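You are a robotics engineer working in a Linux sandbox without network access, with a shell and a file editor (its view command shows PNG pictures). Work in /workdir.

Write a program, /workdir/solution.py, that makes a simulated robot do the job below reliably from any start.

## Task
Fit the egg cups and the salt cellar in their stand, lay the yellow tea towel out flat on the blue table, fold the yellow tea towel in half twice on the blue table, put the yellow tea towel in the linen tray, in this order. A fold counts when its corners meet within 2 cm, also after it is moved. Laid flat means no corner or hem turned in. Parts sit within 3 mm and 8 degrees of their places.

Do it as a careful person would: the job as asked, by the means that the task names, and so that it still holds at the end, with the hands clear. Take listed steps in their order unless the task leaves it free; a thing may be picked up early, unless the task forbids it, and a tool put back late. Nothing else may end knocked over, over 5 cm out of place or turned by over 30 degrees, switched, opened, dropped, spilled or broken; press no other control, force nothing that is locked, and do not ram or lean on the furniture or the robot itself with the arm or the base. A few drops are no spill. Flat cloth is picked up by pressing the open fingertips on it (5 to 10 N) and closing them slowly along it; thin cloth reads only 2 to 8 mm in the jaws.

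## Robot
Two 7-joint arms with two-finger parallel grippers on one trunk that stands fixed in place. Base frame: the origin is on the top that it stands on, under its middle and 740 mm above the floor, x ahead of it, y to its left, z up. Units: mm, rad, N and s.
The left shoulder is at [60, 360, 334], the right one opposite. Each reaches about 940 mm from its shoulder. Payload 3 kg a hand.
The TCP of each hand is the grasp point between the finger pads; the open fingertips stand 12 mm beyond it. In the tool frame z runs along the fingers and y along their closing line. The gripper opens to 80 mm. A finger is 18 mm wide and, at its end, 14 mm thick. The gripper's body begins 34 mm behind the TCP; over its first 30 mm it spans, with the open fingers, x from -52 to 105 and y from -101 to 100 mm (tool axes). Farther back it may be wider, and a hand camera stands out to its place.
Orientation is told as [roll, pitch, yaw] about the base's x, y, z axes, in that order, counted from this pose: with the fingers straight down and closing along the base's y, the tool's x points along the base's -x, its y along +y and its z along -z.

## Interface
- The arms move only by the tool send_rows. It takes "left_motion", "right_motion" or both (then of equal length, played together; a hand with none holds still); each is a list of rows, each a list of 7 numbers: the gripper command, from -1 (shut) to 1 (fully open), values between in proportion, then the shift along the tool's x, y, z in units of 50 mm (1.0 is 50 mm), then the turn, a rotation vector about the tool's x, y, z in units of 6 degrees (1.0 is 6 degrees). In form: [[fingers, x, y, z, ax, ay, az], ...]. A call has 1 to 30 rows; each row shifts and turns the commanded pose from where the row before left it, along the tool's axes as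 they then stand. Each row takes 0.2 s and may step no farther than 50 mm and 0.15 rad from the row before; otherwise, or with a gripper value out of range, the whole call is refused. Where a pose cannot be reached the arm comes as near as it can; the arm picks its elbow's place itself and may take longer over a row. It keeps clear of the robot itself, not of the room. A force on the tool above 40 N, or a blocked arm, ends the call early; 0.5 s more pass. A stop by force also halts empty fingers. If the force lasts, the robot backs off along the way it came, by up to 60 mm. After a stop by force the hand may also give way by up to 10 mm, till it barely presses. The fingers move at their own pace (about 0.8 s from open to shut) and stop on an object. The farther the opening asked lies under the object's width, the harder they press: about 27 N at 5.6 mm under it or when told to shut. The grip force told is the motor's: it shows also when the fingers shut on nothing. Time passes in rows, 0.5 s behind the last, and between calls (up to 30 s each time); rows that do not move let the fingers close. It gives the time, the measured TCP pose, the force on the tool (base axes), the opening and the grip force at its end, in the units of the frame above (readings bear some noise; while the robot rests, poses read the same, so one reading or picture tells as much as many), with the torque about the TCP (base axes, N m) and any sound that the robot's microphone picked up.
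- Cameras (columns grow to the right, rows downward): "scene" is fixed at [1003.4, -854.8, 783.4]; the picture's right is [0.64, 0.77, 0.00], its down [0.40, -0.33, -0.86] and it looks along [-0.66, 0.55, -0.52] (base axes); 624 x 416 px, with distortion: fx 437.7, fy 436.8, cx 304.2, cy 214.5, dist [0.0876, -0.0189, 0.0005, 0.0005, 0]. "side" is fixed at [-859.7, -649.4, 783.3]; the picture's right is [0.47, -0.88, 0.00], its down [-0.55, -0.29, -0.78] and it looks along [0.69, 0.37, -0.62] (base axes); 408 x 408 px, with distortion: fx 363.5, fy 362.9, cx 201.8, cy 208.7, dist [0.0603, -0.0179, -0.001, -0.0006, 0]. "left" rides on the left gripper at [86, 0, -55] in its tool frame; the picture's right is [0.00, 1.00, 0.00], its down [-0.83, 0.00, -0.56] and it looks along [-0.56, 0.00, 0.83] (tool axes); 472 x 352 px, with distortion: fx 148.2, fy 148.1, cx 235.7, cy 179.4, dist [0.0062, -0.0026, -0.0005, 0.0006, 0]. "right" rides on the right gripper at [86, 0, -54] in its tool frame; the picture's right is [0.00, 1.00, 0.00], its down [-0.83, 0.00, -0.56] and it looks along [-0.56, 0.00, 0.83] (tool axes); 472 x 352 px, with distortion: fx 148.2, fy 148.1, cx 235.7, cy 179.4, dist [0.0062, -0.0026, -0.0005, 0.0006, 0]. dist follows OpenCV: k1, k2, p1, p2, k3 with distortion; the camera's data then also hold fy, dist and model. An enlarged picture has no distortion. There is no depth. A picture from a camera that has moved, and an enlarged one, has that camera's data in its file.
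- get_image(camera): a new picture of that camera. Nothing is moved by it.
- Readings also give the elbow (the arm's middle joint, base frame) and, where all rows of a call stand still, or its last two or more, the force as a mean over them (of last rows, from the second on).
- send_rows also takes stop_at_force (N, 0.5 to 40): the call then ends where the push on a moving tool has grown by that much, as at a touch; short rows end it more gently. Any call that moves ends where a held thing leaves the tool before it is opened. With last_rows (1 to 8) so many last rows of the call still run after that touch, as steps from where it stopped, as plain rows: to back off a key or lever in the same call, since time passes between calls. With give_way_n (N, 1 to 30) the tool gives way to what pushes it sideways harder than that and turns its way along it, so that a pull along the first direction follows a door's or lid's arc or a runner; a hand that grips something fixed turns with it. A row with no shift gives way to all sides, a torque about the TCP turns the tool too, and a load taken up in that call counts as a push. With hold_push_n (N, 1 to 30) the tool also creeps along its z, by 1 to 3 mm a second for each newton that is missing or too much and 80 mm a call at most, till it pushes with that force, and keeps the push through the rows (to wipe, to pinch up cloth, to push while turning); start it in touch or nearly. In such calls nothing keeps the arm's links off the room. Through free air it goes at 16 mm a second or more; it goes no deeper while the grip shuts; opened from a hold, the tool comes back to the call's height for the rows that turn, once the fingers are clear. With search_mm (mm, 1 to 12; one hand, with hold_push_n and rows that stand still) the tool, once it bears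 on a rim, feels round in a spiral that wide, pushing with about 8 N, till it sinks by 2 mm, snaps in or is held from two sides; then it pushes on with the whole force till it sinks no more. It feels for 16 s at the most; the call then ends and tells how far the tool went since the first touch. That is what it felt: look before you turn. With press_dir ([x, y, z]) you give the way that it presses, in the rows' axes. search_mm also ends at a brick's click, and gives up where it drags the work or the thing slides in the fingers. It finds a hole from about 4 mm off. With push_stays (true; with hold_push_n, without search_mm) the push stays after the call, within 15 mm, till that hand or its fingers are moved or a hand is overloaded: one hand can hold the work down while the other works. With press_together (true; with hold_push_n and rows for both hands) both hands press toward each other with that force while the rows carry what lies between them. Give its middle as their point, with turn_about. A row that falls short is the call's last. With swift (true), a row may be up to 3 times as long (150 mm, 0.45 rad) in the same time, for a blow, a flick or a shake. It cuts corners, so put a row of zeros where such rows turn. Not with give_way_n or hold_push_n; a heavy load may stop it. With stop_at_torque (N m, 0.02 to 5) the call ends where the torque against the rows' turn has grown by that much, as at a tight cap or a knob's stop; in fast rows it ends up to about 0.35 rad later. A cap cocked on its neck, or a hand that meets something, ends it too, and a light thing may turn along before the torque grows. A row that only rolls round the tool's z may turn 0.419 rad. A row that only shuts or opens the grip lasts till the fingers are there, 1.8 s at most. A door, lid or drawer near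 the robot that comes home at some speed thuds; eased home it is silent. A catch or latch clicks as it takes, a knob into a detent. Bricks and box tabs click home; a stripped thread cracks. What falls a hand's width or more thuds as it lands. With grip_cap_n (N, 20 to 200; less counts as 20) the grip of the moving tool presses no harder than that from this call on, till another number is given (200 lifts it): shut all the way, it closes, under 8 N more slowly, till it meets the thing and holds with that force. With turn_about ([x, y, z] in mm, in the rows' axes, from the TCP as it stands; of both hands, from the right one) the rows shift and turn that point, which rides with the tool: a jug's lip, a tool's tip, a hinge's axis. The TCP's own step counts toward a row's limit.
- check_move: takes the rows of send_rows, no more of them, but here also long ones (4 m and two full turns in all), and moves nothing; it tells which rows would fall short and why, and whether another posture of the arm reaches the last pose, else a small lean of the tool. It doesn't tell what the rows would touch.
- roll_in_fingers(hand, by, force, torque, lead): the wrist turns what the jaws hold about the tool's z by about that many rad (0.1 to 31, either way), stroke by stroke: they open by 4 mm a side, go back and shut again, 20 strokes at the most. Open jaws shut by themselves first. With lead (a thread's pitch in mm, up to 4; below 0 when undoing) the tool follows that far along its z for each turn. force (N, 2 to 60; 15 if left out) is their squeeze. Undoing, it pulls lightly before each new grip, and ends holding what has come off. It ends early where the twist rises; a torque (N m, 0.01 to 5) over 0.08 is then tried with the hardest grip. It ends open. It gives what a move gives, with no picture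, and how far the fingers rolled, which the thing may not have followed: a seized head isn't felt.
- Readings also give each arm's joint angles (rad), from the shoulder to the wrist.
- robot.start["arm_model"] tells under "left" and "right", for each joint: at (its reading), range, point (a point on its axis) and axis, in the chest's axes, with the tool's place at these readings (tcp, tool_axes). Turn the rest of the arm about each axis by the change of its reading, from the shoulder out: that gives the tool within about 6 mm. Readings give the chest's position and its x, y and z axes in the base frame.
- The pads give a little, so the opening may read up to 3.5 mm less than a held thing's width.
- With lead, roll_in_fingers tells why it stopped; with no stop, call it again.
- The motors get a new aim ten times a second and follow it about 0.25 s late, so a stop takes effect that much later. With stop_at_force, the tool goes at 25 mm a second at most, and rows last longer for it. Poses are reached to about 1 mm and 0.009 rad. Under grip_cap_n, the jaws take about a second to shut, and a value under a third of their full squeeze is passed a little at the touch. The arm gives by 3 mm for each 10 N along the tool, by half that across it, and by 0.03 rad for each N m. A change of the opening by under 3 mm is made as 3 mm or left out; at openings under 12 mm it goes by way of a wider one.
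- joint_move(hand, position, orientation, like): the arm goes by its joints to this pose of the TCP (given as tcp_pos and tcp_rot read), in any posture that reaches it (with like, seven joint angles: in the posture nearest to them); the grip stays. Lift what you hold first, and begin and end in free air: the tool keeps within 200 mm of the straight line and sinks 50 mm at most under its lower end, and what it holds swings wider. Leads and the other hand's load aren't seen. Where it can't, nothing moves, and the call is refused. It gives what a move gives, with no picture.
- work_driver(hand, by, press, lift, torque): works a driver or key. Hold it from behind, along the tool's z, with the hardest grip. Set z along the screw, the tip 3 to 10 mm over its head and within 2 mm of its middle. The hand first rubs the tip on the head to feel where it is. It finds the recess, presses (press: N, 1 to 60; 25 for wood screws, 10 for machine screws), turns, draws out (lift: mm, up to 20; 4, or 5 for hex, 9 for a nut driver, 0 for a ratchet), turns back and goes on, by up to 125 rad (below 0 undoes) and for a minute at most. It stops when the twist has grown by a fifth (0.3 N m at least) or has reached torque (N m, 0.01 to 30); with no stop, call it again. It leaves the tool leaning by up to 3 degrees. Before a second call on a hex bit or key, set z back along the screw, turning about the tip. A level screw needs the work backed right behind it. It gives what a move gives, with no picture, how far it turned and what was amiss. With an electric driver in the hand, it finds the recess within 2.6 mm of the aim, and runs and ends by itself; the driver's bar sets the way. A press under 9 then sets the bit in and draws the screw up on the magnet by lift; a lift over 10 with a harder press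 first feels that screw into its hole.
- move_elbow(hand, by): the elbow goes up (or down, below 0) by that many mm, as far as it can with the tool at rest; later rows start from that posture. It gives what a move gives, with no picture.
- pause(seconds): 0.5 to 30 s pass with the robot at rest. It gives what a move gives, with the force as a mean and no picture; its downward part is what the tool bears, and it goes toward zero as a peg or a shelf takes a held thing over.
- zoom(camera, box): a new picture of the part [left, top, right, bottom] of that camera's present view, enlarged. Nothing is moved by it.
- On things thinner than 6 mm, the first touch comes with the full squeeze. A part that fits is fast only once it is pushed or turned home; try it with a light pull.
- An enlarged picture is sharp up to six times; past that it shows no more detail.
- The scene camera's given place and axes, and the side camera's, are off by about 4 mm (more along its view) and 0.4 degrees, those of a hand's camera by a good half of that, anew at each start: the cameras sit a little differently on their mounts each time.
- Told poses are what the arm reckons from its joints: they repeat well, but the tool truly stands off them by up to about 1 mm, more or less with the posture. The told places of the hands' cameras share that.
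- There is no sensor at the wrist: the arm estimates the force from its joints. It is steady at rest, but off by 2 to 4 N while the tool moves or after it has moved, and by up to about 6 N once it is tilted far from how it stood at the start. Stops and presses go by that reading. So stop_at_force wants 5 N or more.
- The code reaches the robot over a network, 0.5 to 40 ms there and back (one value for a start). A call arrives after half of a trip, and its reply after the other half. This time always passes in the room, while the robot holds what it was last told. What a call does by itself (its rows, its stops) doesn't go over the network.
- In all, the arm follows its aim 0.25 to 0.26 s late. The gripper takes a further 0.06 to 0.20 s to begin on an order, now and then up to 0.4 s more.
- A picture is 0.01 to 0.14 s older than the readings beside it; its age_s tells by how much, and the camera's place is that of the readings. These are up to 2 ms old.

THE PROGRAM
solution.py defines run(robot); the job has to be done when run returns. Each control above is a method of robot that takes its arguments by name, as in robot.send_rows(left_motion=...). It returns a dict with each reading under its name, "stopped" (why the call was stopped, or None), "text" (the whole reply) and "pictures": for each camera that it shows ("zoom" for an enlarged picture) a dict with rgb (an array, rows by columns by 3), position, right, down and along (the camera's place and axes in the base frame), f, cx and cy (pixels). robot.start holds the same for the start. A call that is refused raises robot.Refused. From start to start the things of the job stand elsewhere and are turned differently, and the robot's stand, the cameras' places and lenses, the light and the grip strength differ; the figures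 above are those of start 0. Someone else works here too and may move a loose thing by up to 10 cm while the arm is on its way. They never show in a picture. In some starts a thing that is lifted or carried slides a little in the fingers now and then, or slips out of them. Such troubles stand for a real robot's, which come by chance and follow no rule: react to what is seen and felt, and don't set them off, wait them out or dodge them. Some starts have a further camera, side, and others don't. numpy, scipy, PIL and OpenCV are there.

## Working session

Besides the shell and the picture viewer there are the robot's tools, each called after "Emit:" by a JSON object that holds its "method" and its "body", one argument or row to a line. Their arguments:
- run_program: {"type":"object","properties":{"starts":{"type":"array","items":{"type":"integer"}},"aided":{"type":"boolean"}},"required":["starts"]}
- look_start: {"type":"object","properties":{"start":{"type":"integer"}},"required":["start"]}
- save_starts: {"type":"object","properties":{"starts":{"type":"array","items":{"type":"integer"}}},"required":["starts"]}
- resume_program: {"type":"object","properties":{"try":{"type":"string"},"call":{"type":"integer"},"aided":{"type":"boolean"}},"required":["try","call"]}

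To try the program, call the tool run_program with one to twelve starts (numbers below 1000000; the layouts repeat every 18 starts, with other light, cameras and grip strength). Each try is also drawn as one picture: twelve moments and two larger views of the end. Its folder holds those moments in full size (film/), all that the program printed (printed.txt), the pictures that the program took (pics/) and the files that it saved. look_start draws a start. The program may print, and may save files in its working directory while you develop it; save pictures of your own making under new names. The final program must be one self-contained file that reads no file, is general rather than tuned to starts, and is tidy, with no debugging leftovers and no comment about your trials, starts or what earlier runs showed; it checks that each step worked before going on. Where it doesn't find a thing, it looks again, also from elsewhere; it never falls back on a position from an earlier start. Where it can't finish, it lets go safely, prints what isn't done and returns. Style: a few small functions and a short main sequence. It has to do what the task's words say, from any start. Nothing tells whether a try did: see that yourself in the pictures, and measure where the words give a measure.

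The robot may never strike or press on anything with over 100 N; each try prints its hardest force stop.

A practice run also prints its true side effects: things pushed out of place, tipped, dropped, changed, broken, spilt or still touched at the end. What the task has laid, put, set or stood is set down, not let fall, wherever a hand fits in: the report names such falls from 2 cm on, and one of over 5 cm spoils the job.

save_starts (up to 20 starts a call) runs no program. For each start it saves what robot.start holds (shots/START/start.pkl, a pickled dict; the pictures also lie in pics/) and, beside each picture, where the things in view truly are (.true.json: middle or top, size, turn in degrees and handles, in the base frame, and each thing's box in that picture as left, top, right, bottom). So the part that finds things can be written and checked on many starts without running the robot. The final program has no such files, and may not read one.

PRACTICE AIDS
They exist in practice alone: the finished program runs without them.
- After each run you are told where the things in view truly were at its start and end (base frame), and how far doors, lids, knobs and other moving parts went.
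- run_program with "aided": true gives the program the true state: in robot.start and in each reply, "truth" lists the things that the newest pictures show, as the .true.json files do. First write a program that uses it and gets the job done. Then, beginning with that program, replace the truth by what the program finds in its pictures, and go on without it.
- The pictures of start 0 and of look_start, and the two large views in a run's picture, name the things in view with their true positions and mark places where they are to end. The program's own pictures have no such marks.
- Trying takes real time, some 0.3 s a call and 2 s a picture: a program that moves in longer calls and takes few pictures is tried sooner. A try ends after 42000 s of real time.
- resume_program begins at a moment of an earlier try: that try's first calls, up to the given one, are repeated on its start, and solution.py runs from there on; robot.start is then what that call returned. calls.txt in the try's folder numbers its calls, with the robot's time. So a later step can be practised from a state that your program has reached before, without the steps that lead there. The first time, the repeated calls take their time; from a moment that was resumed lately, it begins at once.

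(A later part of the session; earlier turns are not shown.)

```bash
cd /workdir/dev; sed -n 255,335p parts/f2_towel.py; cat parts/e1_reach.py
```

```text
# ---------------------------------------------------------------- laying the towel out

def fetch_towel(rig, table):
    """Takes the towel from its heap, by the end that is nearest to the blue table, and draws it onto that."""
    hand = "right"
    foot = table.of(SHOULDER[hand])
    for attempt in range(6):
        spot = np.array([20.0 - 60 * (attempt % 3), -830.0])
        if not hover(rig, table, hand, spot, 330, angle_of(spot - foot)):
            continue
        heap = towel_in_heap(rig, table)
        from_middle = heap.edge - heap.points.mean(0)
        awkward = np.maximum(0, abs(length(heap.edge - foot) - 450) - 220)
        tip = heap.edge[np.argmax(length(from_middle) + 0.6 * from_middle @ unit((1.0, 1.0)) - 3 * awkward)]
        inward = heap.inward(tip)
        point = tip + (24 + 8 * attempt) * inward
        radial = angle_of(point - foot)
        yaw = radial + np.clip(wrap(angle_of(inward) - radial, 0, np.pi), -0.6, 0.6)
        rig.go({hand: [table.pose(hand, point, 170, yaw)]})
        if not pinch(rig, table, {hand: (point, across(heading(yaw)))}, 56.0, layers=2, wary=True) and carry_over(rig, table):
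            return let_go(rig, table, [hand], 80.0, (-45.0, 0.0))
        rig.grip([hand], 56.0)
        lift(rig, table, [hand], 200)
    raise Trouble("the towel cannot be picked up")


def carry_over(rig, table):
    """Lifts the towel clear of everything, and draws it over the front edge. Tells whether it came off its heap."""
    hand = "right"
    out, radius = heading(bearing(hand, rig.aim[hand])), length(rig.aim[hand][:2] - SHOULDER[hand][:2])
    lift(rig, table, [hand], 200)
    rig.go({hand: [pose(SHOULDER[hand][:2] + out * r, z, rig.aim[hand][3], out * lean)
                   for r, z, lean in ((max(340, radius - 60), 480, 0.1), (400, 740, 0.5))]})
    if not rig.holds(hand):
        return False
    rig.raise_elbows([hand])
    swing(rig, hand, table.pose(hand, (FRONT + 45, -70), 700, 1.2, True), 440, 750)
    rig.go({hand: [table.pose(hand, xy, z, 1.2, z > 100) for xy, z in
                   (((FRONT + 55, 120), 450), ((FRONT + 50, 150), 330), ((60, 50), 300), ((25, 40), 130))]}, step=42.0)
    check_hold(rig, [hand])
    return True


def lay_flaps(rig, table, span):
    """Lays the towel down as it hangs between two ends, drawing it in over the front edge to spread its flaps."""
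    lay(rig, table, span - 12, [(FRONT + 45, 370), (FRONT + 45, 175), (FRONT - 15, 150), (120, 75), (65, 60)], MIDDLE - 10)
    rig.raise_elbows()


def find_tail(rig, table):
    """The end of the towel that trails from the left hand, or None if it hangs too short for the right one."""
    with contextlib.suppress(Trouble):
        tail = survey(rig, table, ["right"], 235.0)
        if tail.points[:, 1].min() < 215:
            return tail
    return None


def hold_corners(rig, table, patch, way):
    """Gets opposite corners into the hands and tells their span: the hanging towel's lowest point is a corner."""
    for attempt in range(5):
        if patch.farthest(way, 22.0)[1] < -20:
            rest(rig, table, "right")
        else:
            rig.go({"right": [table.pose("right", (230, -260), 330, np.pi / 2, True)]})
        take_tip(rig, table, "left", way, 0.0, patch)
        lift(rig, table, ["left"], 150)
        rig.go({"left": [table.pose("left", xy, z, -1.0, True) for xy, z in (((200, 60), 480), ((230, -40), 670))]})
        rig.raise_elbows(["left"])
        rig.go({"left": [table.pose("left", xy, z, -1.0, True) for xy, z in (((235, -50), 610), ((130, 350), 340))]}, 40.0)
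        check_hold(rig, ["left"])
        tail = find_tail(rig, table)
        if tail is None:
            rest(rig, table, "right")
            rig.go({"left": [table.pose("left", xy, z, -1.0, True) for xy, z in (((200, -40), 340), ((200, 230), 110))]}, 40.0)
            let_go(rig, table, ["left"])
            patch, way = survey(rig, table), (0.25, -1.0)
            continue
        take_tip(rig, table, "right", (0.25, -1.0), 235.0, tail)
        lift(rig, table, ["right"], 120)
        follow(rig, [table.pair(np.array([190.0, MIDDLE]), 320, 370)])


# ---------------------------------------------------------------- finding ways for an arm

YAWS = np.radians(np.arange(0, 360, 15.0))
RESTS = {"left": ((130.0, 380.0), 400.0, -np.pi / 2), "right": ((-30.0, -850.0), 460.0, -2.0)}


def joints_of(rig, hand):
    return np.array(rig.state[hand + "_joint angles"])


def awkwardness(joints):
    """A cost for postures that are twisted or near the ends of the joints' ranges."""
    room = np.minimum(joints - JOINT_LOW, JOINT_HIGH - joints)
    return 4 * abs(joints[..., 2]) + 2 * abs(joints[..., 4]) + 300 * (np.maximum(0, 0.3 - room) ** 2).sum(-1)


class Space:
    """The room that one arm has, with the other one in a given posture and with things on the table."""

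    def __init__(self, table, hand, other_joints, things=()):
        self.table, self.hand = table, hand
        self.feet = np.vstack([foot_balls(h) for h in HANDS] + [(*SHOULDER[h][:2], 60.0, 98.0) for h in HANDS])
        other = arm_balls(OTHER[hand], other_joints) + [0, 0, 0, 26]
        self.fixed = np.vstack([table.obstacles, other, *things])

    def clearance(self, joints, floor=0.0):
        """How near the arm comes, in these postures, to anything; the walls behind the table included."""
        balls = arm_balls(self.hand, joints)
        walls = ((TABLE_HALF + [90, 45] - self.table.of(balls) * [-1, 1]).min(-1) - balls[..., 3])[..., 2:].min(-1)
        top = (balls[..., :-4, 2] - balls[..., :-4, 3]).min(-1) - floor
        return np.min([gap(balls[..., 2:, :], self.fixed), gap(balls[..., 9:, :], self.feet), walls, top,
                       gap(balls[..., 11:, :], balls[..., :4, :])], axis=0)

    def best_postures(self, ways, margin=24.0):
        """For each list of poses: the best posture for the first, from which the others can follow, and its cost."""
        last_joint = np.linspace(JOINT_LOW[6] + 0.1, JOINT_HIGH[6] - 0.1, max(56, 1500 // len(ways)))
        joints = postures(self.hand, ways, last_joint).swapaxes(1, 2)
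        able = ((joints > JOINT_LOW + 0.05) & (joints < JOINT_HIGH - 0.05)).all((2, 3)) & (abs(joints[..., 2]) < 1.2).all(2)
        costs = np.full(able.shape, np.inf)
        crowding = 58 * np.maximum(0, 1 - self.clearance(joints[able]) / margin) ** 2
        failures = np.exp(-3 * length(joints[able][:, :1] - np.reshape(self.table.shunned[self.hand], (-1, 7))) ** 2).sum(-1)
        costs[able] = (awkwardness(joints[able]) + crowding).max(-1) + 60 * failures
        return joints[np.arange(len(ways)), costs.argmin(-1), 0], costs.min(-1)

    def over(self, xy, z, yaw):
        """A posture with the hand pointing down over a point of the table's frame, and its cost."""
        joints, costs = self.best_postures(np.array([[pose(self.table.at(xy), z, y)] for y in YAWS]))
        best = np.argmin(costs + 8 * abs(wrap(YAWS - yaw - self.table.angle)))
        return joints[best], costs[best]

    def way(self, start, goal, attempt=0):
        """Postures that lead from one to another with the hand high, pointing down and clear of everything; or None."""
        ends = np.array([start, goal])
        (places, tools, _), rooms = links(self.hand, ends), self.clearance(ends, 45.0)
        tilt = max(-0.5, tools[:, 2, 2].max() + 0.06)

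        def free(first, second, count=14):
            joints = np.linspace(first, second, count)
            tcp, axes, _ = links(self.hand, joints)
            wanted = np.minimum(22, (rooms - 4 + length(tcp[..., None, :] - places) / 8).min(-1))
            high = tcp[..., 2] > np.minimum(155, (places[:, 2] - 6 + length(tcp[..., None, :] - places) / 12).min(-1))
            return ((self.clearance(joints, 45.0) > wanted) & (axes[..., 2, 2] < tilt) & high).all(0)

        if not attempt and free(start, goal, 30):
            return [goal]
        way = grow_way(start, goal, free)
        return way and shortened(way, free)


def grow_way(start, goal, free):
    """A list of postures from one to another, by legs that are free: two trees of them grow till they meet."""
    trees = [[start]], [[goal]]
    for spread in np.linspace(0.4, 2.0, 14):
        for tree in trees:
            aims = start + (goal - start) * RANDOM.uniform(-0.1, 1.1, (240, 1))
            aims += RANDOM.normal(size=aims.shape) * [1, 1, 0.6, 1, 0.6, 1, 1] * RANDOM.uniform(0.2, spread, (240, 1))
            tips = np.array([way[-1] for way in tree])
            roots = length(aims[:, None] - tips).argmin(1)
            steps = unit(aims - tips[roots]) * RANDOM.uniform(0.2, 1.0, (240, 1))
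            vias = np.clip(tips[roots] + steps, JOINT_LOW + 0.1, JOINT_HIGH - 0.1)
            tree += [tree[k] + [via] for k, via, able in zip(roots, vias, free(tips[roots], vias, 8)) if able]
        first, second = [np.array([way[-1] for way in tree]) for tree in trees]
        mates = length(first[:, None] - second).argmin(1)
        close = np.argsort(length(first - second[mates]))[:120]
        ways = [trees[0][k] + trees[1][mates[k]][::-1] for k in close[free(first[close], second[mates[close]], 20)]]
        if ways:
            return min(ways, key=lambda way: length(np.diff(way, axis=0)).sum())
    return None


def shortened(way, free):
    """A way without its start, and without the postures that can be left out; one between its ends stays."""
    way, kept = np.array(way), [0]
    while kept[-1] < len(way) - 1:
        later = np.arange(kept[-1] + 1, len(way) - (kept == [0] and len(way) > 2))
        kept.append(later[free(way[kept[-1]], way[later], 30)].max(initial=later[0]))
    return list(way[kept[1:]])


def present_space(rig, table, hand):
    return Space(table, hand, joints_of(rig, OTHER[hand]))


def step_to(rig, hand, joints, splits=2):
    """Takes an arm to a posture by its joints, in several legs if need be. Tells whether it got there."""
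    tcp, axes, _ = links(hand, joints)
    angles = Rotation.from_matrix(axes @ DOWN).as_euler("xyz")
    try:
        reply = rig.call("joint_move", hand=hand, position=tcp.tolist(), orientation=angles.tolist(), like=joints.tolist())
    except Trouble:
        halfway = (joints_of(rig, hand) + joints) / 2
        return splits > 0 and step_to(rig, hand, halfway, splits - 1) and step_to(rig, hand, joints, splits - 1)
    rig.aim[hand], rig.last_posture[hand] = rig.measured(hand, bearing(hand, tcp) - 0.785 * SIDE[hand]), joints
    return length(rig.aim[hand][:3] - tcp) < 10


def withdraw(rig, hand, poses):
    """Takes a hand back up through poses or, if its arm is blocked, by the joints to the posture that it came from."""
    try:
        rig.go({hand: poses}, step=24.0)
    except Trouble:
        if not step_to(rig, hand, rig.last_posture[hand]):
            raise


def travel(rig, table, hand, goal):
    """Takes an arm to a posture. Tells whether there was a way."""
    for attempt in range(3):
        way = present_space(rig, table, hand).way(joints_of(rig, hand), goal, attempt)
        if way and all(step_to(rig, hand, joints) for joints in way):
            return True
    return False


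def hover(rig, table, hand, xy, z, yaw):
    """Takes a hand, pointing down, over a point of the table's frame. Tells whether there was room for it."""
    joints, cost = present_space(rig, table, hand).over(xy, z, yaw)
    return cost < 20 and travel(rig, table, hand, joints)


def straighten(rig, table, hands=HANDS):
    """Brings arms whose elbows have wandered back into their best postures."""
    rig.raise_elbows(hands)
    for h in hands:
        if abs(joints_of(rig, h)[2]) > 0.3:
            joints, costs = present_space(rig, table, h).best_postures(rig.aim[h][None, None])
            if costs[0] < 60 and (not rig.holds(h) or length(joints[0] - joints_of(rig, h)) < 1.6):
                travel(rig, table, h, joints[0])


def rest_posture(table, hand):
    return Space(table, hand, np.zeros(7)).over(*RESTS[hand])[0]


def rest(rig, table, hand):
    """Takes an arm out of the other's way."""
    goal = rest_posture(table, hand)
    if rig.aim[hand][2] < 90:
        rig.move({hand: [shifted(rig.aim[hand], dz=110 - rig.aim[hand][2])]}, step=24.0)
    for _ in range(3):
        if length(joints_of(rig, hand) - goal) < 0.2 or travel(rig, table, hand, goal):
            return
        rig.move({hand: [shifted(rig.aim[hand], *(-40 * axes_of(rig.aim[hand])[:, 2]))]})
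    raise Trouble(f"the {hand} arm finds no way to its rest")


def pitched(xy, z, yaw, pitch):
    return pose(xy, z, yaw, pitch * heading(yaw))
```

```bash
cd /workdir/dev; cat parts/e3_fit.py; cat trace.py e41.py e30.py
```

```text
# ---------------------------------------------------------------- fitting the parts in their stand

PITCHES = np.array([0.0, 0.2, -0.2, 0.4, -0.4, 0.6, -0.6, 0.8, -0.8, -1.0])
FITTING_PITCHES = 4
NEAREST_HOLE = 160.0
SURVEYS = 16
LYING_GRIP = 43.0
# For taking a part that lies: whether the hand's camera looks toward its top (1) or its foot (-1), and the hand's pitch.
LYING_TAKES = list(itertools.product((1, -1), (0.4, 0.25, 0.0, -0.4, -0.8)))


class Reach:
    """A way for a hand to come down on a point: its pose there, its posture above, and what that costs."""

    def __init__(self, hand, low, joints, cost, anew):
        self.hand, self.low, self.joints, self.cost, self.anew = hand, low, joints, cost, anew

    def approach(self, rig, table):
        """Brings the hand above the point, with another heading if the first will not do. Tells whether it could."""
        rest(rig, table, OTHER[self.hand])
        for _ in range(3):
            if travel(rig, table, self.hand, self.joints):
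                self.low[3] = wrap(self.low[3], rig.aim[self.hand][3])
                if rig.can({self.hand: [self.low]}):
                    return True
            table.shunned[self.hand] = table.shunned[self.hand][-7:] + [self.joints]
            other = self.anew()
            if other.cost > self.cost + 45:
                break
            self.low, self.joints = other.low, other.joints
        return False


def backed(low):
    """A pose above another, from which the fingers point at it."""
    return shifted(low, dz=80.0) - np.concatenate([85 * axes_of(low)[..., :2, 2], 0 * low[..., 2:]], -1)


def straight(low):
    return [shifted(low, dz=80.0), low, backed(low)]


def slanting(low):
    return [backed(low), low]


def sideways(low):
    return [low + np.pad(80 * across(heading(low[:, 3])), ((0, 0), (0, 4))), low]


def fan(xy, z, pitches):
    return np.array([[pitched(xy, z, yaw, pitch) for yaw in YAWS] for pitch in pitches])


def reaches(rig, table, hand, rows, things, path=straight, margin=24.0):
    """For each row of poses, the best way for a hand to come to one of them by that kind of path."""
    low = rows.reshape(-1, 6)
    space = Space(table, hand, rest_posture(table, OTHER[hand]), things)
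    joints, costs = space.best_postures(np.stack(path(low), 1), margin)
    costs += np.nan_to_num(abs(joints[:, 6] - joints_of(rig, hand)[6]) + joints[:, 0] ** 4 / 2) + 15 * length(low[:, 4:])
    best = costs.reshape(len(rows), -1).argmin(1) + np.arange(len(rows)) * rows.shape[1]
    return [Reach(hand, low[k].copy(), joints[k], costs[k], lambda row=row: reaches(rig, table, hand, row[None], things, path, margin)[0])
            for k, row in zip(best, rows)]


def come_to(rig, table, rows, things, path=straight):
    """Brings whichever hand is fittest to the beginning of a reach, and tells that; or None."""
    options = sorted((r for hand in HANDS for r in reaches(rig, table, hand, rows, things, path)), key=lambda r: r.cost)
    return next((r for r in options if r.cost < 160 and r.approach(rig, table)), None)


def free_spot(table, setting, part):
    """A bare place on the table that both hands reach with ease."""
    grid = lattice((100, -200), (320, 200), 10.0).reshape(-1, 2)
    others = [p.xy for p in setting.others(part)] + [*holes_of(setting.stand, CUP)]
    room = np.minimum(length(grid[:, None] - table.of(others)).min(1), 30 - inside(grid, *table.tray, TRAY_HALF))
    return table.at(grid[np.argmin(length(grid - [200, -50]) + 5 * np.maximum(0, 130 - room))])


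def standing_moves(rig, table, setting, part, hole):
    """Ways to take a part and bring it to a hole or, if that is too awkward, to a free spot; each with its cost."""
    kind, things, spot = part.kind, setting.things(part), free_spot(table, setting, part)
    for hand in HANDS:
        idle = 8 * (length(joints_of(rig, hand) - rest_posture(table, hand)) < 0.2)
        takes = reaches(rig, table, hand, fan(part.xy, part.floor + kind.grip, PITCHES), things, slanting)
        if hole is not None:
            puts = reaches(rig, table, hand, fan(hole, HOLE_FLOOR + kind.grip, PITCHES[:FITTING_PITCHES]), things)
            yield from ((take.cost + put.cost + idle, take, put, True) for take, put in zip(takes, puts))
        if length(spot - part.xy) > 40:
            puts = reaches(rig, table, hand, fan(spot, kind.grip, PITCHES), things)
            yield from ((take.cost + put.cost + idle + 40, take, put, False) for take, put in zip(takes, puts))


def slab(centre, angle, half, top):
    """Balls that cover the top of a low, rectangular thing."""
    return lifted(lifted(centre + turned(lattice(12 - half, half, 27.0).reshape(-1, 2), angle), top - 18), 19.0)


def fallen_moves(rig, table, setting, part):
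    """Ways to take a part that lies and to stand it on a free spot or, if that is too awkward, to lay it there."""
    (*xy, z), (turn, rise), spot = part.along(LYING_GRIP), part.lie[3:], free_spot(table, setting, part)
    things = setting.things(part) + [slab(*setting.stand, STAND.half, STAND_TOP),
                                     slab(table.at(table.tray[0]), table.tray[1] + table.angle, TRAY_HALF, 30.0)]
    rows = np.array([[pitched(xy, max(z, 17.0), turn + np.pi * (side < 0), pitch)] for side, pitch in LYING_TAKES])
    for hand in HANDS:
        takes = reaches(rig, table, hand, rows, things, slanting, 10.0)
        for final_rise, height, detour in ((1.47, LYING_GRIP, 0), (part.kind.lying_rise, 22.0, 60)):
            pitches = [pitch + side * (final_rise - rise) for side, pitch in LYING_TAKES]
            puts = reaches(rig, table, hand, fan(spot, height, pitches), things, straight, 10.0)
            yield from ((take.cost + put.cost + detour, take, put, False) for take, put in zip(takes, puts))


def look_closely(rig, hand, part, reach):
    """Where a part stands, if it is still within that reach of where it was seen."""
    view = look(rig, hand, square(part.xy, reach + 45, 30))
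    found = part.kind.find([view], lattice(part.xy - reach, part.xy + reach, 0.6), part.floor)
    if not found:
        raise Trouble(f"{part.kind.name} is no longer where it was")
    return found[0]


def take_part(rig, part, reach):
    hand, low, high = reach.hand, reach.low, rig.aim[reach.hand]
    if part.lie is None:
        low[:2] = part.xy = look_closely(rig, hand, part, 28.0)
    rig.opening[hand] = part.kind.opening
    rig.go({hand: [shifted(low, *(-45 * axes_of(low)[:, 2]))]}, step=16.0)
    if rig.move({hand: [low]}, stop_at_force=10.0):
        raise Trouble(f"the fingers met something on their way to {part.kind.name}")
    rig.grip([hand], 0.0)
    withdraw(rig, hand, [shifted(low, dz=14), high])
    check_part(rig, hand)


def check_part(rig, hand):
    if rig.width(hand) < 15 or not rig.holds(hand):
        raise Trouble("the part is not in the fingers")


def release_part(rig, hand, kind):
    """Opens the fingers and takes them up along their own line."""
    low = rig.aim[hand] = rig.measured(hand)
    rig.grip([hand], min(rig.width(hand) + 12, kind.opening))
    withdraw(rig, hand, [shifted(low, dz=24), backed(low)])


def set_down(rig, hand, kind, low):
    """Lowers a part till it stands on whatever is under it."""
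    rig.move({hand: [shifted(low, dz=14)]}, step=24.0, stop_at_force=12.0)
    rig.move({hand: [shifted(low, dz=-6)]}, step=3.0, stop_at_force=6.0)
    release_part(rig, hand, kind)


def refit_stand(rig, hand, setting):
    view = look(rig, hand, square(setting.stand[0], 90, STAND_TOP))
    centre, angle, plain = STAND.fit([view], *setting.stand)
    if plain < 0.25 or length(centre - setting.stand[0]) > 18:
        raise Trouble("the stand is no longer where it was")
    setting.stand = centre, angle
    return view


def seat_part(rig, setting, kind, reach):
    """Brings the foot of the part over its hole, by seeing the two together, and lowers it in."""
    hand, low, hang = reach.hand, reach.low, kind.grip
    view = refit_stand(rig, hand, setting)
    hole = round_edge(view, nearest(holes_of(setting.stand, kind), low[:2]), 6.0, STAND_TOP, kind.hole, 2.2, [-1.0, 0.0, 0.0])
    tcp = rig.measured(hand)
    offset = round_edge(look(rig, hand, square(tcp[:2], 30, tcp[2] - hang)), tcp[:2], 8.0, tcp[2] - hang, kind.foot, 1.3) - tcp[:2]
    for attempt in range(4):
        rig.go({hand: [np.r_[hole - offset, STAND_TOP + hang + 10, low[3:]]]}, step=20.0)
        check_part(rig, hand)
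        hole = round_edge(look(rig, hand, square(hole, 30, STAND_TOP)), hole, 3.0, STAND_TOP, kind.hole, 1.2, [-1.0, 0.0, 0.0])
        aim = np.r_[hole - offset + 1.2 * (attempt > 0) * heading(low[3] + 2.1 * attempt), STAND_TOP + hang + 3, low[3:]]
        rig.go({hand: [aim]}, step=4.0)
        rig.aim[hand] = rig.measured(hand)
        rig.move({hand: [aim, shifted(aim, dz=HOLE_FLOOR - STAND_TOP - 3.5)]}, step=2.0, stop_at_force=6.0)
        sunk = rig.measured(hand)[2] - hang < HOLE_FLOOR + 3
        if sunk:
            break
    release_part(rig, hand, kind)
    refit_stand(rig, hand, setting)
    part = Part(kind, nearest(holes_of(setting.stand, kind), hole), HOLE_FLOOR)
    seen = part.xy if sunk else look_closely(rig, hand, part, 14.0)
    if length(seen - part.xy) < kind.doubt:
        setting.seated.append(part)
    else:
        setting.loose.insert(0, Part(kind, seen, STAND_TOP - 3))


def move_part(rig, table, setting, part, moves):
    """Carries out the best of such moves that has a free way. Tells whether there was one."""
    for cost, take, put, direct in sorted(moves, key=lambda move: move[0])[:14]:
        space = Space(table, take.hand, rest_posture(table, OTHER[take.hand]))
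        if cost < 200 and space.way(take.joints, put.joints) and take.approach(rig, table):
            break
    else:
        return False
    hand, kind = take.hand, part.kind
    take_part(rig, part, take)
    try:
        if not put.approach(rig, table):
            raise Trouble(f"the arm cannot bring {kind.name} to its place")
        check_part(rig, hand)
        if direct:
            setting.loose.remove(part)
            seat_part(rig, setting, kind, put)
            return True
    except Trouble:
        if rig.holds(hand) and take.approach(rig, table):
            set_down(rig, hand, kind, take.low)
        raise
    set_down(rig, hand, kind, put.low)
    part.xy, part.floor = put.low[:2], 0.0
    return True


def pick_up_fallen(rig, table, setting, part):
    """Sees from two places how a part lies, and takes it to a free spot. Tells whether it could."""
    reach = come_to(rig, table, fan(part.xy, 150.0, (0.0, -0.3, -0.6)), setting.things(), sideways)
    if reach:
        views = [look(rig, reach.hand, square(part.xy, 62, 20))]
        rig.go({reach.hand: [reach.low]})
        views.append(look(rig, reach.hand, square(part.xy, 62, 20)))
        part.lie, plain = part.kind.fit_lying(views, part.lie)
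        if plain < 0.3:
            return False
    return move_part(rig, table, setting, part, fallen_moves(rig, table, setting, part))


def ease_stand(rig, table, setting):
    """Draws the stand a little away from an arm's foot, if its holes are too near that for any hand."""
    centre, angle = setting.stand
    foot = nearest(np.array([SHOULDER[h][:2] for h in HANDS]), centre)
    way = unit(centre - foot)
    shift = min(NEAREST_HOLE - length(holes_of(setting.stand, CUP) - foot).min(), 42 - table.eased)
    if shift < 8 or setting.seated:
        return
    for part in setting.loose:
        if inside(part.xy, centre + shift * way, angle, STAND.half) > -(35 if part.kind is CUP else 75):
            move_part(rig, table, setting, part, standing_moves(rig, table, setting, part, None))
    point = centre + 42 * heading(wrap(angle, angle_of(way), np.pi / 2))
    reach = come_to(rig, table, fan(point, STAND_TOP + 13, [0.0]), setting.things())
    if reach:
        hand = reach.hand
        refit_stand(rig, hand, setting)
        rig.opening[hand] = 0.0
        rig.go({hand: [shifted(reach.low, dz=3)]}, step=16.0)
        rig.press([hand], 3.0)
        rig.move({hand: [shifted(rig.aim[hand], *shift * way)]}, step=4.0)
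        drawn = (rig.measured(hand) - reach.low)[:2]
        rig.rise([hand], 110, step=24.0)
        rig.grip([hand], CUP.opening)
        setting.stand, table.eased = (centre + drawn, angle), table.eased + length(drawn)
        refit_stand(rig, hand, setting)


def fit_parts(rig, table, setting):
    """Fits the parts that stand about: the cups first, and beginning with those nearest to the stand."""
    ease_stand(rig, table, setting)
    for _ in range(10):
        parts = sorted(setting.loose, key=lambda p: (-p.floor, p.kind is SALT, length(p.xy - setting.stand[0])))
        if not any(move_part(rig, table, setting, p, standing_moves(rig, table, setting, p, setting.hole_for(p))) for p in parts):
            return


def fill_stand(rig, table):
    """Works on the parts, and looks at them anew, till all of them sit in their stand."""
    seated = []
    for attempt in range(SURVEYS):
        try:
            setting = survey_parts(rig, table, attempt, any(p.kind is SALT for p in seated))
            seated = setting.seated
            if len(seated) == 5:
                table.stand, table.obstacles = setting.stand, np.vstack([table.obstacles, *setting.things()])
                table.shunned = {h: [] for h in HANDS}
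                return
            if not any(pick_up_fallen(rig, table, setting, part) for part in setting.fallen):
                fit_parts(rig, table, setting)
        except Trouble as trouble:
            print("Looking again, because", trouble)
            for hand in HANDS:
                if rig.aim[hand][2] < 120:
                    with contextlib.suppress(Trouble):
                        release_part(rig, hand, CUP)
    raise Trouble("not all the parts sit in their stand")
_c2=Rig.call
def traced(self,name,**k):
    r=_c2(self,name,**k)
    if getattr(Dev,'trace',0) and name=='send_rows': log('   C',S(tc()))
    return r
Rig.call=traced
def print(*a): rep('P#%d'%Dev.n,*a)
_fs=fill_stand
def fill_stand(rig,T):
    try: _fs(rig,T)
    except Trouble as e: rep('PARTS FAILED'); T.stand=true_stand(); rest(rig,T,'left')
SURVEYS=7
def stack(): c=tc(); c=c[np.argsort(c[:,2])]; return 'G%d x%s y%s z%s'%(max(eval(gaps())),S(c[:,0]-c[0,0]),S(c[:,1]-c[0,1]),S(c[:,2]))
_fo2=fold_once
def fold_once(rig,T,p):
    Dev.trace=1
    try: return _fo2(rig,T,p)
    except Trouble: Dev.trace=0; raise
_fa2=fold_again
def fold_again(rig,T,p):
    try: p=_fa2(rig,T,p)
    except Trouble: Dev.trace=0; raise
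    finally: rep('F2',stack())
    return p
watch('draw_to_edge'); watch('twice_folded',lambda r,*a: Dev.tag=='load_tray' and rep('DR',stack(),S(r.corners[[0,3]])))
watch('load_tray',lambda *a: (setattr(Dev,'trace',0),rep('LD',stack())))
class Enough(BaseException): pass
_c3=Rig.call
def capped(self,name,**k):
    if Dev.n>=CAP: rep('CAP'); raise KeyError('cap')
    return _c3(self,name,**k)
Rig.call=capped; CAP=1100
ROUNDS=4
watch('towel_in_tray',lambda p,v,T: rep('intray',sizes(p),'m%d'%p.misfit(TWICE_FOLDED),S(p.points.min(0)),S(p.points.max(0))))
watch('empty_tray'); watch('check_tray',lambda r,rig,T: rep('CHECK',max(eval(gaps()))))
_run=run
@guarded
def run(robot):
    _run(robot); rig=Rig(robot); snap(rig,'end',Dev.table.tray[0],0,220); tell('END',gaps(),'t',int(Dev.time))
_dc=Rig.call
def dc(self,name,**k):
    r=_dc(self,name,**k); Dev.time=r.get('t',getattr(Dev,'time',0)); return r
Rig.call=dc
watch('take_right_edge',lambda r,rig,*a: rep('grips',rig.width('left'),rig.width('right')))
```

```bash
cd /workdir/dev; cat parts/d_table.py | sed -n 1,128p; cat clothdev.py; cat devlib.py
```

```text
# ---------------------------------------------------------------- the table

TABLE_HALF = np.array([375.0, 625.0])
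TRAY_HALF = np.array([162.5, 117.5])
TABLE = Box(TABLE_HALF, (-25.0, 0.0), False)
TRAY = Box(TRAY_HALF, (12.0, 30.0), True)
STAND = Box((66.0, 66.0), (0.0, 16.0), True)


def tip_drop(p):
    """How far the fingertips stand under the TCP."""
    return 12 * np.cos(length(p[..., 4:])) + 9 * np.sin(abs(dot(p[..., 4:], heading(p[..., 3]))[..., 0]))


def strain(hand, poses):
    """By how much poses leave the arm too folded, too stretched, or with its elbow far behind the shoulder."""
    along = axes_of(poses)[..., 2]
    flange = poses[..., :3] - HAND * along - SHOULDER[hand]
    wrist = flange - WRIST * unit(flange - dot(flange, along) * along)
    span = length(wrist)
    bend = np.arccos(np.clip((span ** 2 + 327 ** 2 - 393 ** 2) / (654 * span), -1, 1))
    elbow = 327 * np.cos(np.arctan2(wrist[..., 2], length(wrist[..., :2])) + bend)
    return np.maximum(0, np.maximum(236 - span, span - 675)) + np.maximum(0, -110 - elbow)


class Table:
    """The blue table, with a frame of its own: x toward its front edge, y along it to the left."""

    def __init__(self, centre, angle):
        self.centre, self.angle = np.asarray(centre, float), angle
        self.obstacles = MAST_BALLS
        self.tray = self.stand = None
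        self.eased = 0.0
        self.shunned = {h: [] for h in HANDS}

    @property
    def axes(self):
        return np.array([heading(self.angle), across(heading(self.angle))])

    def set_front(self, left, right):
        """Moves the frame a little, so that the front edge goes through two of its points."""
        middle, way = self.at((left + right) / 2), (left - right) @ self.axes
        self.angle = angle_of(-across(way))
        self.centre = middle - np.array([TABLE_HALF[0], (left[1] + right[1]) / 2]) @ self.axes

    def at(self, xy):
        return self.centre + np.asarray(xy, float) @ self.axes

    def of(self, point):
        return (np.asarray(point, float)[..., :2] - self.centre) @ self.axes.T

    def pose(self, hand, xy, z, yaw, free=False, lean=(0.0, 0.0)):
        """A pose with no more lean, beside the given one, than the arm needs: along its heading or, if free, along the arm."""
        xy = self.at(xy)
        yaw = wrist_yaw(hand, xy, yaw + self.angle)
        leans = np.arange(-0.62 - min(z, 200) / 500, 0.36 + min(z, 400) / 450, 0.02).round(2)
        leans = np.r_[0.0, leans]
        poses = np.tile(pose(xy, z, yaw), (len(leans), 1))
        poses[:, 4:] = leans[:, None] * heading(bearing(hand, xy) if free else yaw) + np.asarray(lean) @ self.axes
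        crowding = np.maximum(0, 8 - gap(hand_balls(poses[:, :3], axes_of(poses)), self.obstacles))
        return poses[np.argmin(strain(hand, poses) + 3 * crowding + 10 * abs(leans))]

    def pair(self, centre, span, z, turn=0.0):
        """Poses of the hands face to face: side by side, or after a quarter turn with the left one nearer."""
        way = heading(np.pi / 2 + turn) * span / 2
        poses = {h: self.pose(h, centre + SIDE[h] * way, z, turn - SIDE[h] * np.pi / 2, z > 100) for h in HANDS}
        return {h: p if span > 260 or p[4:].any() else np.r_[p[:4], 0.08 * heading(p[3])] for h, p in poses.items()}


def find_table(rig):
    """The table, on which both arms stand, and the tray on it."""
    views = [View(picture, rig.state, name if name in HANDS else None) for name, picture in rig.robot.start["pictures"].items()]
    centre, angle, _ = TABLE.find(views, lambda grid, angle: np.minimum(
        *[inside(SHOULDER[h][:2], grid, angle, TABLE_HALF) for h in HANDS]) > 20)
    table = Table(centre, angle)
    centre, angle, _ = TRAY.find(views, lambda grid, _: inside(table.of(grid), 0, 0, TABLE_HALF) > 100)
    table.tray = table.of(centre), wrap(angle - table.angle, 0, np.pi)
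    return table


def follow(rig, pairs, step=48.0):
    rig.go({h: [pair[h] for pair in pairs] for h in pairs[0]}, step)


def lift(rig, table, hands, z, step=48.0):
    """Takes hands straight up, if they are lower than that."""
    low = [h for h in hands if rig.aim[h][2] < z - 1]
    poses = {h: table.pose(h, table.of(rig.aim[h]), z, rig.aim[h][3] - table.angle) for h in low}
    if low:
        rig.go({h: [np.r_[p[:3], rig.aim[h][3], p[4:]]] for h, p in poses.items()}, step)


def swing(rig, hand, goal, radius, z):
    """Takes a hand to a pose on an arc round its own foot."""
    start = rig.aim[hand]
    first, last = bearing(hand, start), bearing(hand, goal)
    shares = np.linspace(0, 1, int(abs(last - first) / 0.45) + 2)[1:-1]
    lean = np.clip((z - 450) / 550, 0, 0.55)
    arc = [pose(SHOULDER[hand][:2] + heading(b) * radius, z, start[3] + (goal[3] - start[3]) * k, heading(b) * lean)
           for k, b in zip(shares, first + (last - first) * shares)]
    rig.go({hand: arc + [goal]})
    rig.raise_elbows([hand])


def top_view(views, points):
    """The colours at a grid of points, each from the views that look down on it most steeply, less the table's."""
    total, weights = 0.0, 1e-12
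    for view in views:
        colour, seen = view.sample(points)
        if seen.sum() > 50:
            bare = seen & (colour[..., 1] < np.percentile(colour[seen, 1], 15) + 0.1)
            weight = seen * unit(view.position - points)[..., 2] ** 12
            total, weights = total + weight[..., None] * (colour - np.median(colour[bare], axis=0)), weights + weight
    return (total / np.atleast_3d(weights) + np.zeros(points.shape)).astype(np.float32), weights > 1e-9


def disc(radius):
    return cv2.getStructuringElement(cv2.MORPH_ELLIPSE, (2 * radius + 1, 2 * radius + 1))


def main_part(mask, weights):
    """The connected part of a mask that has the most weight, with its holes filled."""
    labels, count = ndimage.label(mask)
    if not count:
        return mask > 0
    return ndimage.binary_fill_holes(labels == 1 + np.argmax(ndimage.sum(weights, labels, range(1, count + 1))))
def true_tray(T):
    if 'linen tray inside' not in Dev.truth: return np.r_[T.tray]
    t=Dev.truth['linen tray inside'][0]; return np.r_[T.of(t['top']),wrap(np.radians(t["yaw"])-T.angle+np.pi/2,T.tray[1] if T.tray else 0.7,np.pi)]
def sizes(p): c=p.corners; return S([length(c[i]-c[i-1]) for i in range(4)])
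def w_survey(p,rig,T,hands=HANDS,*a,**k):
    c=tc()
    if len(hands)<2: return
    if p.area>.8*TOWEL.prod():
        k=[np.argmin(length(c[:,:2]-x)) for x in p.corners]; log('corners',S(c))
        rep('F#%d'%Dev.n,'z'+S(c[k,2]),'off'+S(length(c[k,:2]-p.corners)),'tip'+S(length(p.tips-p.corners)),'m%d'%p.misfit(TOWEL),'FLAT'*bool(p.is_flat()))
    else: rep('sv#%d'%Dev.n,'A%.2f'%(p.area/TOWEL.prod()),*([sizes(p),'m%d'%min(p.misfit(TWICE_FOLDED),p.misfit(ONCE_FOLDED))] if 'fold' in Dev.tag or 'load' in Dev.tag else []))
watch('survey',w_survey)
watch('pinch',lambda r,rig,T,spots,*a,**k: rep('p'+Dev.tag.replace('pinch_','')[:3],*['%s%s/%d'%(h[0],rig.width(h),rig.state[h+'_grip_force']) if rig.width(h)>1.2 else h[0]+'X' for h in spots]))
watch('stretch',lambda r,*a: rep('span',int(r)))
_pt=pinch_tip
def pinch_tip(rig,T,h,p,tip,*a):
    log('tip',S(tip)); rep('e%d a%d'%(length(tc()[:,:2]-tip).min(),np.degrees(p.angles[length(p.edge-tip).argmin()]))); return _pt(rig,T,h,p,tip,*a)
watch('pinch_tip'); watch('press_corners',lambda r,*a: r and rep('ramp')); watch('lay_out',lambda r,rig,T,i: rep('in' if i else 'out'))
watch('see_tray',lambda r,rig,T: log('tray',S(np.r_[T.tray]*[1,1,57.3]),'err',F1((np.r_[T.tray]-true_tray(T))*[1,1,57.3])))
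watch('slide_tray',lambda r,rig,T,*a: rep('tray #%d'%Dev.n,S(true_tray(T)*[1,1,57.3])))
watch('check_cameras',lambda r,rig,T: rep('cam',*[F1(rig.camera_error[h]) for h in HANDS]))
def w_pm(rig,T,p):
    c=tc()[:,:2]; m=[(c[i]+c[i-1])/2 for i in range(4)]; log('mid err',F1(nearest(np.array(m),p.near)-p.near),F1(nearest(np.array(m),p.far)-p.far)); return _pm(rig,T,p)
_pm=pinch_middle; pinch_middle=w_pm
def close_ups(rig,T,tag):
    old=Dev.tag; Dev.tag=tag; c=tc()
    m=c.mean(0)[:2]; h=min(HANDS,key=lambda h: length(T.of(rig.aim[h])-m))
    if rig.aim[h][2]>200: look(rig,h,square(T.at(m),50,8))
    Dev.tag=old
_fo=fold_once
def fold_once(rig,T,p):
    try: return _fo(rig,T,p)
    finally: rep('FOLD1',S(sorted(eval(gaps()))[:2])); log(S(tc()))
watch('load_tray',lambda r,rig,T: (snap(rig,'loaded',T.tray[0],0,220),0))
for n in 'fetch_towel hold_corners hold_long_edge pinch_corners pinch_middle take_right_edge hang_over_edge grip_edge fold_once fold_again drop_towel'.split(): watch(n)
watch('flatten',lambda r,rig,*a: snap(rig,'flat'))
_ft=find_table
def find_table(rig): Dev.table=_ft(rig); return Dev.table

# ======================= development only
import os, time, builtins, traceback, pickle
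np.set_printoptions(precision=1, suppress=True, linewidth=200, formatter={'float': lambda v: '%.1f' % v, 'int': lambda v: '%d' % v})
def log(*a):
    with open('log.txt', 'a') as f: builtins.print(*a, file=f)
def rep(*a):
    log('REP',*a)
    with open('rep.txt','a') as f: builtins.print(*a,file=f)
def S(a): return str(np.round(np.asarray(a,float)).astype(int).tolist()).replace(' ','')
try: START = int(os.getcwd().split('start')[-1])
except Exception: START = 0
VAR = START // 18
class Dev:
    truth = {}; n = 0; t0 = time.time(); k = 0; tag = ''; table = None; cams = {}
def note_truth(r):
    for name in {t['name'] for t in r.get('truth') or []}:
        Dev.truth[name] = [t for t in r['truth'] if t['name'] == name]
_call = Rig.call
def dev_call(self, name, **k):
    t = time.time(); r = _call(self, name, **k); note_truth(r); Dev.n += 1
    if name == 'check_move':
        if 'short' in r['text']: log('#%d' % Dev.n, 'check', r['text'][:260].replace('\n', ' | '))
    elif name in ('zoom','get_image'):
        p=next(iter(r['pictures'].values())) if name=='get_image' else r['pictures']['zoom']; Dev.k+=1; f='s%02d_%s_%s'%(Dev.k,Dev.tag,k['camera'][0])
        cv2.imwrite(f+'.png',np.ascontiguousarray(p['rgb'][:,:,::-1])); log('#%d'%Dev.n,f)
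        pickle.dump(({a:b for a,b in p.items() if a!='rgb'},{a:b for a,b in self.state.items() if a not in('pictures','truth')},dict(Dev.truth)),open(f+'.pkl','wb'))
    elif 'left_tcp_pos' in r:
        hs = [h for h in HANDS if h + '_motion' in k or k.get('hand') == h] or list(HANDS); T=Dev.table
        def P(h):
            m=self.measured(h); return np.r_[T.of(m),m[2],np.degrees(m[3]-T.angle),np.degrees(m[4:]@T.axes.T)] if T else np.r_[m[:3],np.degrees(m[3:])]
        log('#%d' % Dev.n, name[:9], 't', r['t'], *['%s %s F%s w%s/%s q%s e%s' % (h[0], P(h), S(r[h + '_wrist_force']), r[h + '_width'], r[h + '_grip_force'], str([round(float(v), 2) for v in r[h + '_joint angles']]).replace(' ', ''), S(r[h + '_elbow'])) for h in hs],
            (r['stopped'] or '')[:90], *[(a, r[a]) for a in r if name!='move_elbow' and any(w in a for w in('reach','short','sound','heard'))])
        if r['stopped'] and 'its limit' in r['stopped']: rep('!%s #%d'%(r['stopped'].split(' at ')[1][:5],Dev.n),Dev.tag)
    return r
Rig.call = dev_call
def snap(rig, tag, xy=(190,100), z=0, r=380, cam='scene'):
    old=Dev.tag; Dev.tag=tag
    if cam not in Dev.cams: Dev.cams[cam] = rig.robot.start['pictures'].get(cam) or rig.call('get_image', camera=cam)['pictures'][cam]
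    p = Dev.cams[cam]; d = np.r_[Dev.table.at(xy),z] - p['position']; z = d @ p['along']; u = p['f'] * (d @ p['right']) / z + p['cx']; v = p['f'] * (d @ p['down']) / z + p['cy']; w = p['f'] * r / z
    H, W = p['rgb'].shape[:2]; w=min(w,W/2); u=np.clip(u,w,W-w); v=np.clip(v,w*H/W,H-w*H/W)
    rig.call('zoom', camera=cam, box=[float(u - w), float(v - w * H / W), float(u + w), float(v + w * H / W)]); Dev.tag=old
def guarded(f):
    def run(robot):
        note_truth(robot.start)
        try: f(robot)
        except Exception as e:
            log(traceback.format_exc()); rep('EXC #%d'%Dev.n, repr(e)[:150], [x.name for x in traceback.extract_tb(e.__traceback__)][2:])
        log('REAL', int(time.time() - Dev.t0))
    return run
def true_table():
    t=Dev.truth['blue table'][0]; Dev.table=Table(t['top'][:2],wrap(np.radians(t['yaw'])+np.pi/2)); return Dev.table
def tw(): return Dev.truth['yellow tea towel'][0]
def tc(): c=np.array(tw()['own_corners']); return np.c_[Dev.table.of(c),c[:,2]]
def tell(tag,*more):
    if 'yellow tea towel' not in Dev.truth: return rep(tag,*more)
    c=tc(); rep(tag,'#%d'%Dev.n,tw()['lies_open'],'top',int(tw()['top_z']),S([length(c[i]-c[i-1]) for i in range(4)]),*more); log('corners',S(c))
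def gaps(): c=tc(); return S([length(c[i]-c[j]) for i,j in((0,3),(1,2),(0,1),(2,3),(0,2),(1,3))])
def watch(name,after=None):
    f=globals()[name]
    def g(*a,**k):
        old=Dev.tag; Dev.tag=name if name not in('survey','towel_on_table','pinch','stretch') else old; log('>>',name)
        try: r=f(*a,**k)
        finally: Dev.tag=old
        if after: after(r,*a,**k)
        return r
    globals()[name]=g
```

```bash
cd /workdir/dev; grep -n "def survey_parts" -A75 parts/e2_parts.py; grep -n "class Setting" -A32 parts/e2_parts.py
```

```text
247:def survey_parts(rig, table, attempt, salt_seated):
248-    """Looks at the parts from more and more sides, till all are found. Only a close look tells if the salt sits well."""
249-    field = [(x, y) for x in (-150 - 50 * bool(attempt), 380) for y in (-600, 150 * bool(attempt))]
250-    field, views = lifted(table.at(field)), []
251-    for k in np.roll(range(len(OUTLOOKS)), attempt // 2):
252-        hand, turn = OUTLOOKS[k]
253-        foot = table.of(SHOULDER[hand])
254-        way = angle_of(np.array([100.0, -200.0]) - foot) + turn
255-        rest(rig, table, OTHER[hand])
256-        if hover(rig, table, hand, foot + 310 * heading(way), 380, way + np.pi):
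257-            views.append(look(rig, hand, field))
258-            setting = Setting(table, views, salt_seated)
259-            if setting.whole and (not attempt or not setting.loose or len(views) > 2):
260-                return setting
261-    return Setting(table, views + fixed_views(rig, field), salt_seated)
198:class Setting:
199-    """The stand and the parts that sit in it, stand elsewhere or have fallen over, as far as the views show them."""
200-
201-    def __init__(self, table, views, salt_seated):
202-        def off_tray(points):
203-            return inside(table.of(points), *table.tray, TRAY_HALF) < -20
204-
205-        def add(candidates, count):
206-            for part in candidates:
207-                apart = all(length(part.xy - p.xy) > 35 + 8 * (part.lie is not None and part.kind is p.kind) for p in parts)
208-                if sum(p.kind is part.kind for p in parts) < count and off_tray(part.xy) and apart:
209-                    parts.append(part)
210-
211-        *self.stand, plain = STAND.find(views, lambda g, _: (inside(table.of(g), 0, 0, TABLE_HALF) > 40) & off_tray(g))
212-        grid = table.at(lattice((-260, -615), (370, 200), 2.0))
213-        parts = [Part(SALT, self.stand[0], HOLE_FLOOR)] if salt_seated else []
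214-        add(self.standing(CUP, views, grid), 4)
215-        if len(views) > 2:
216-            add(self.lying(CUP, views, grid[::2, ::2]), 4)
217-            add(self.lying(SALT, views, grid[::2, ::2]), 1)
218-        add(self.standing(SALT, views, grid), 1)
219-        self.seated = [p for p in parts if p.floor == HOLE_FLOOR]
220-        self.fallen = [p for p in parts if p.lie is not None]
221-        self.loose = [p for p in parts if p not in self.seated + self.fallen]
222-        self.whole = plain > 0.3 and len(parts) == 5
223-
224-    def on_stand(self, points):
225-        return inside(points, *self.stand, STAND.half) > 0
226-
227-    def standing(self, kind, views, grid):
228-        for xy in kind.find(views, grid, HOLE_FLOOR * self.on_stand(grid)[..., None]):
229-            seated = length(holes_of(self.stand, kind) - xy).min() < kind.doubt + 4
230-            yield Part(kind, xy, HOLE_FLOOR if seated else STAND_TOP * self.on_stand(xy))
```

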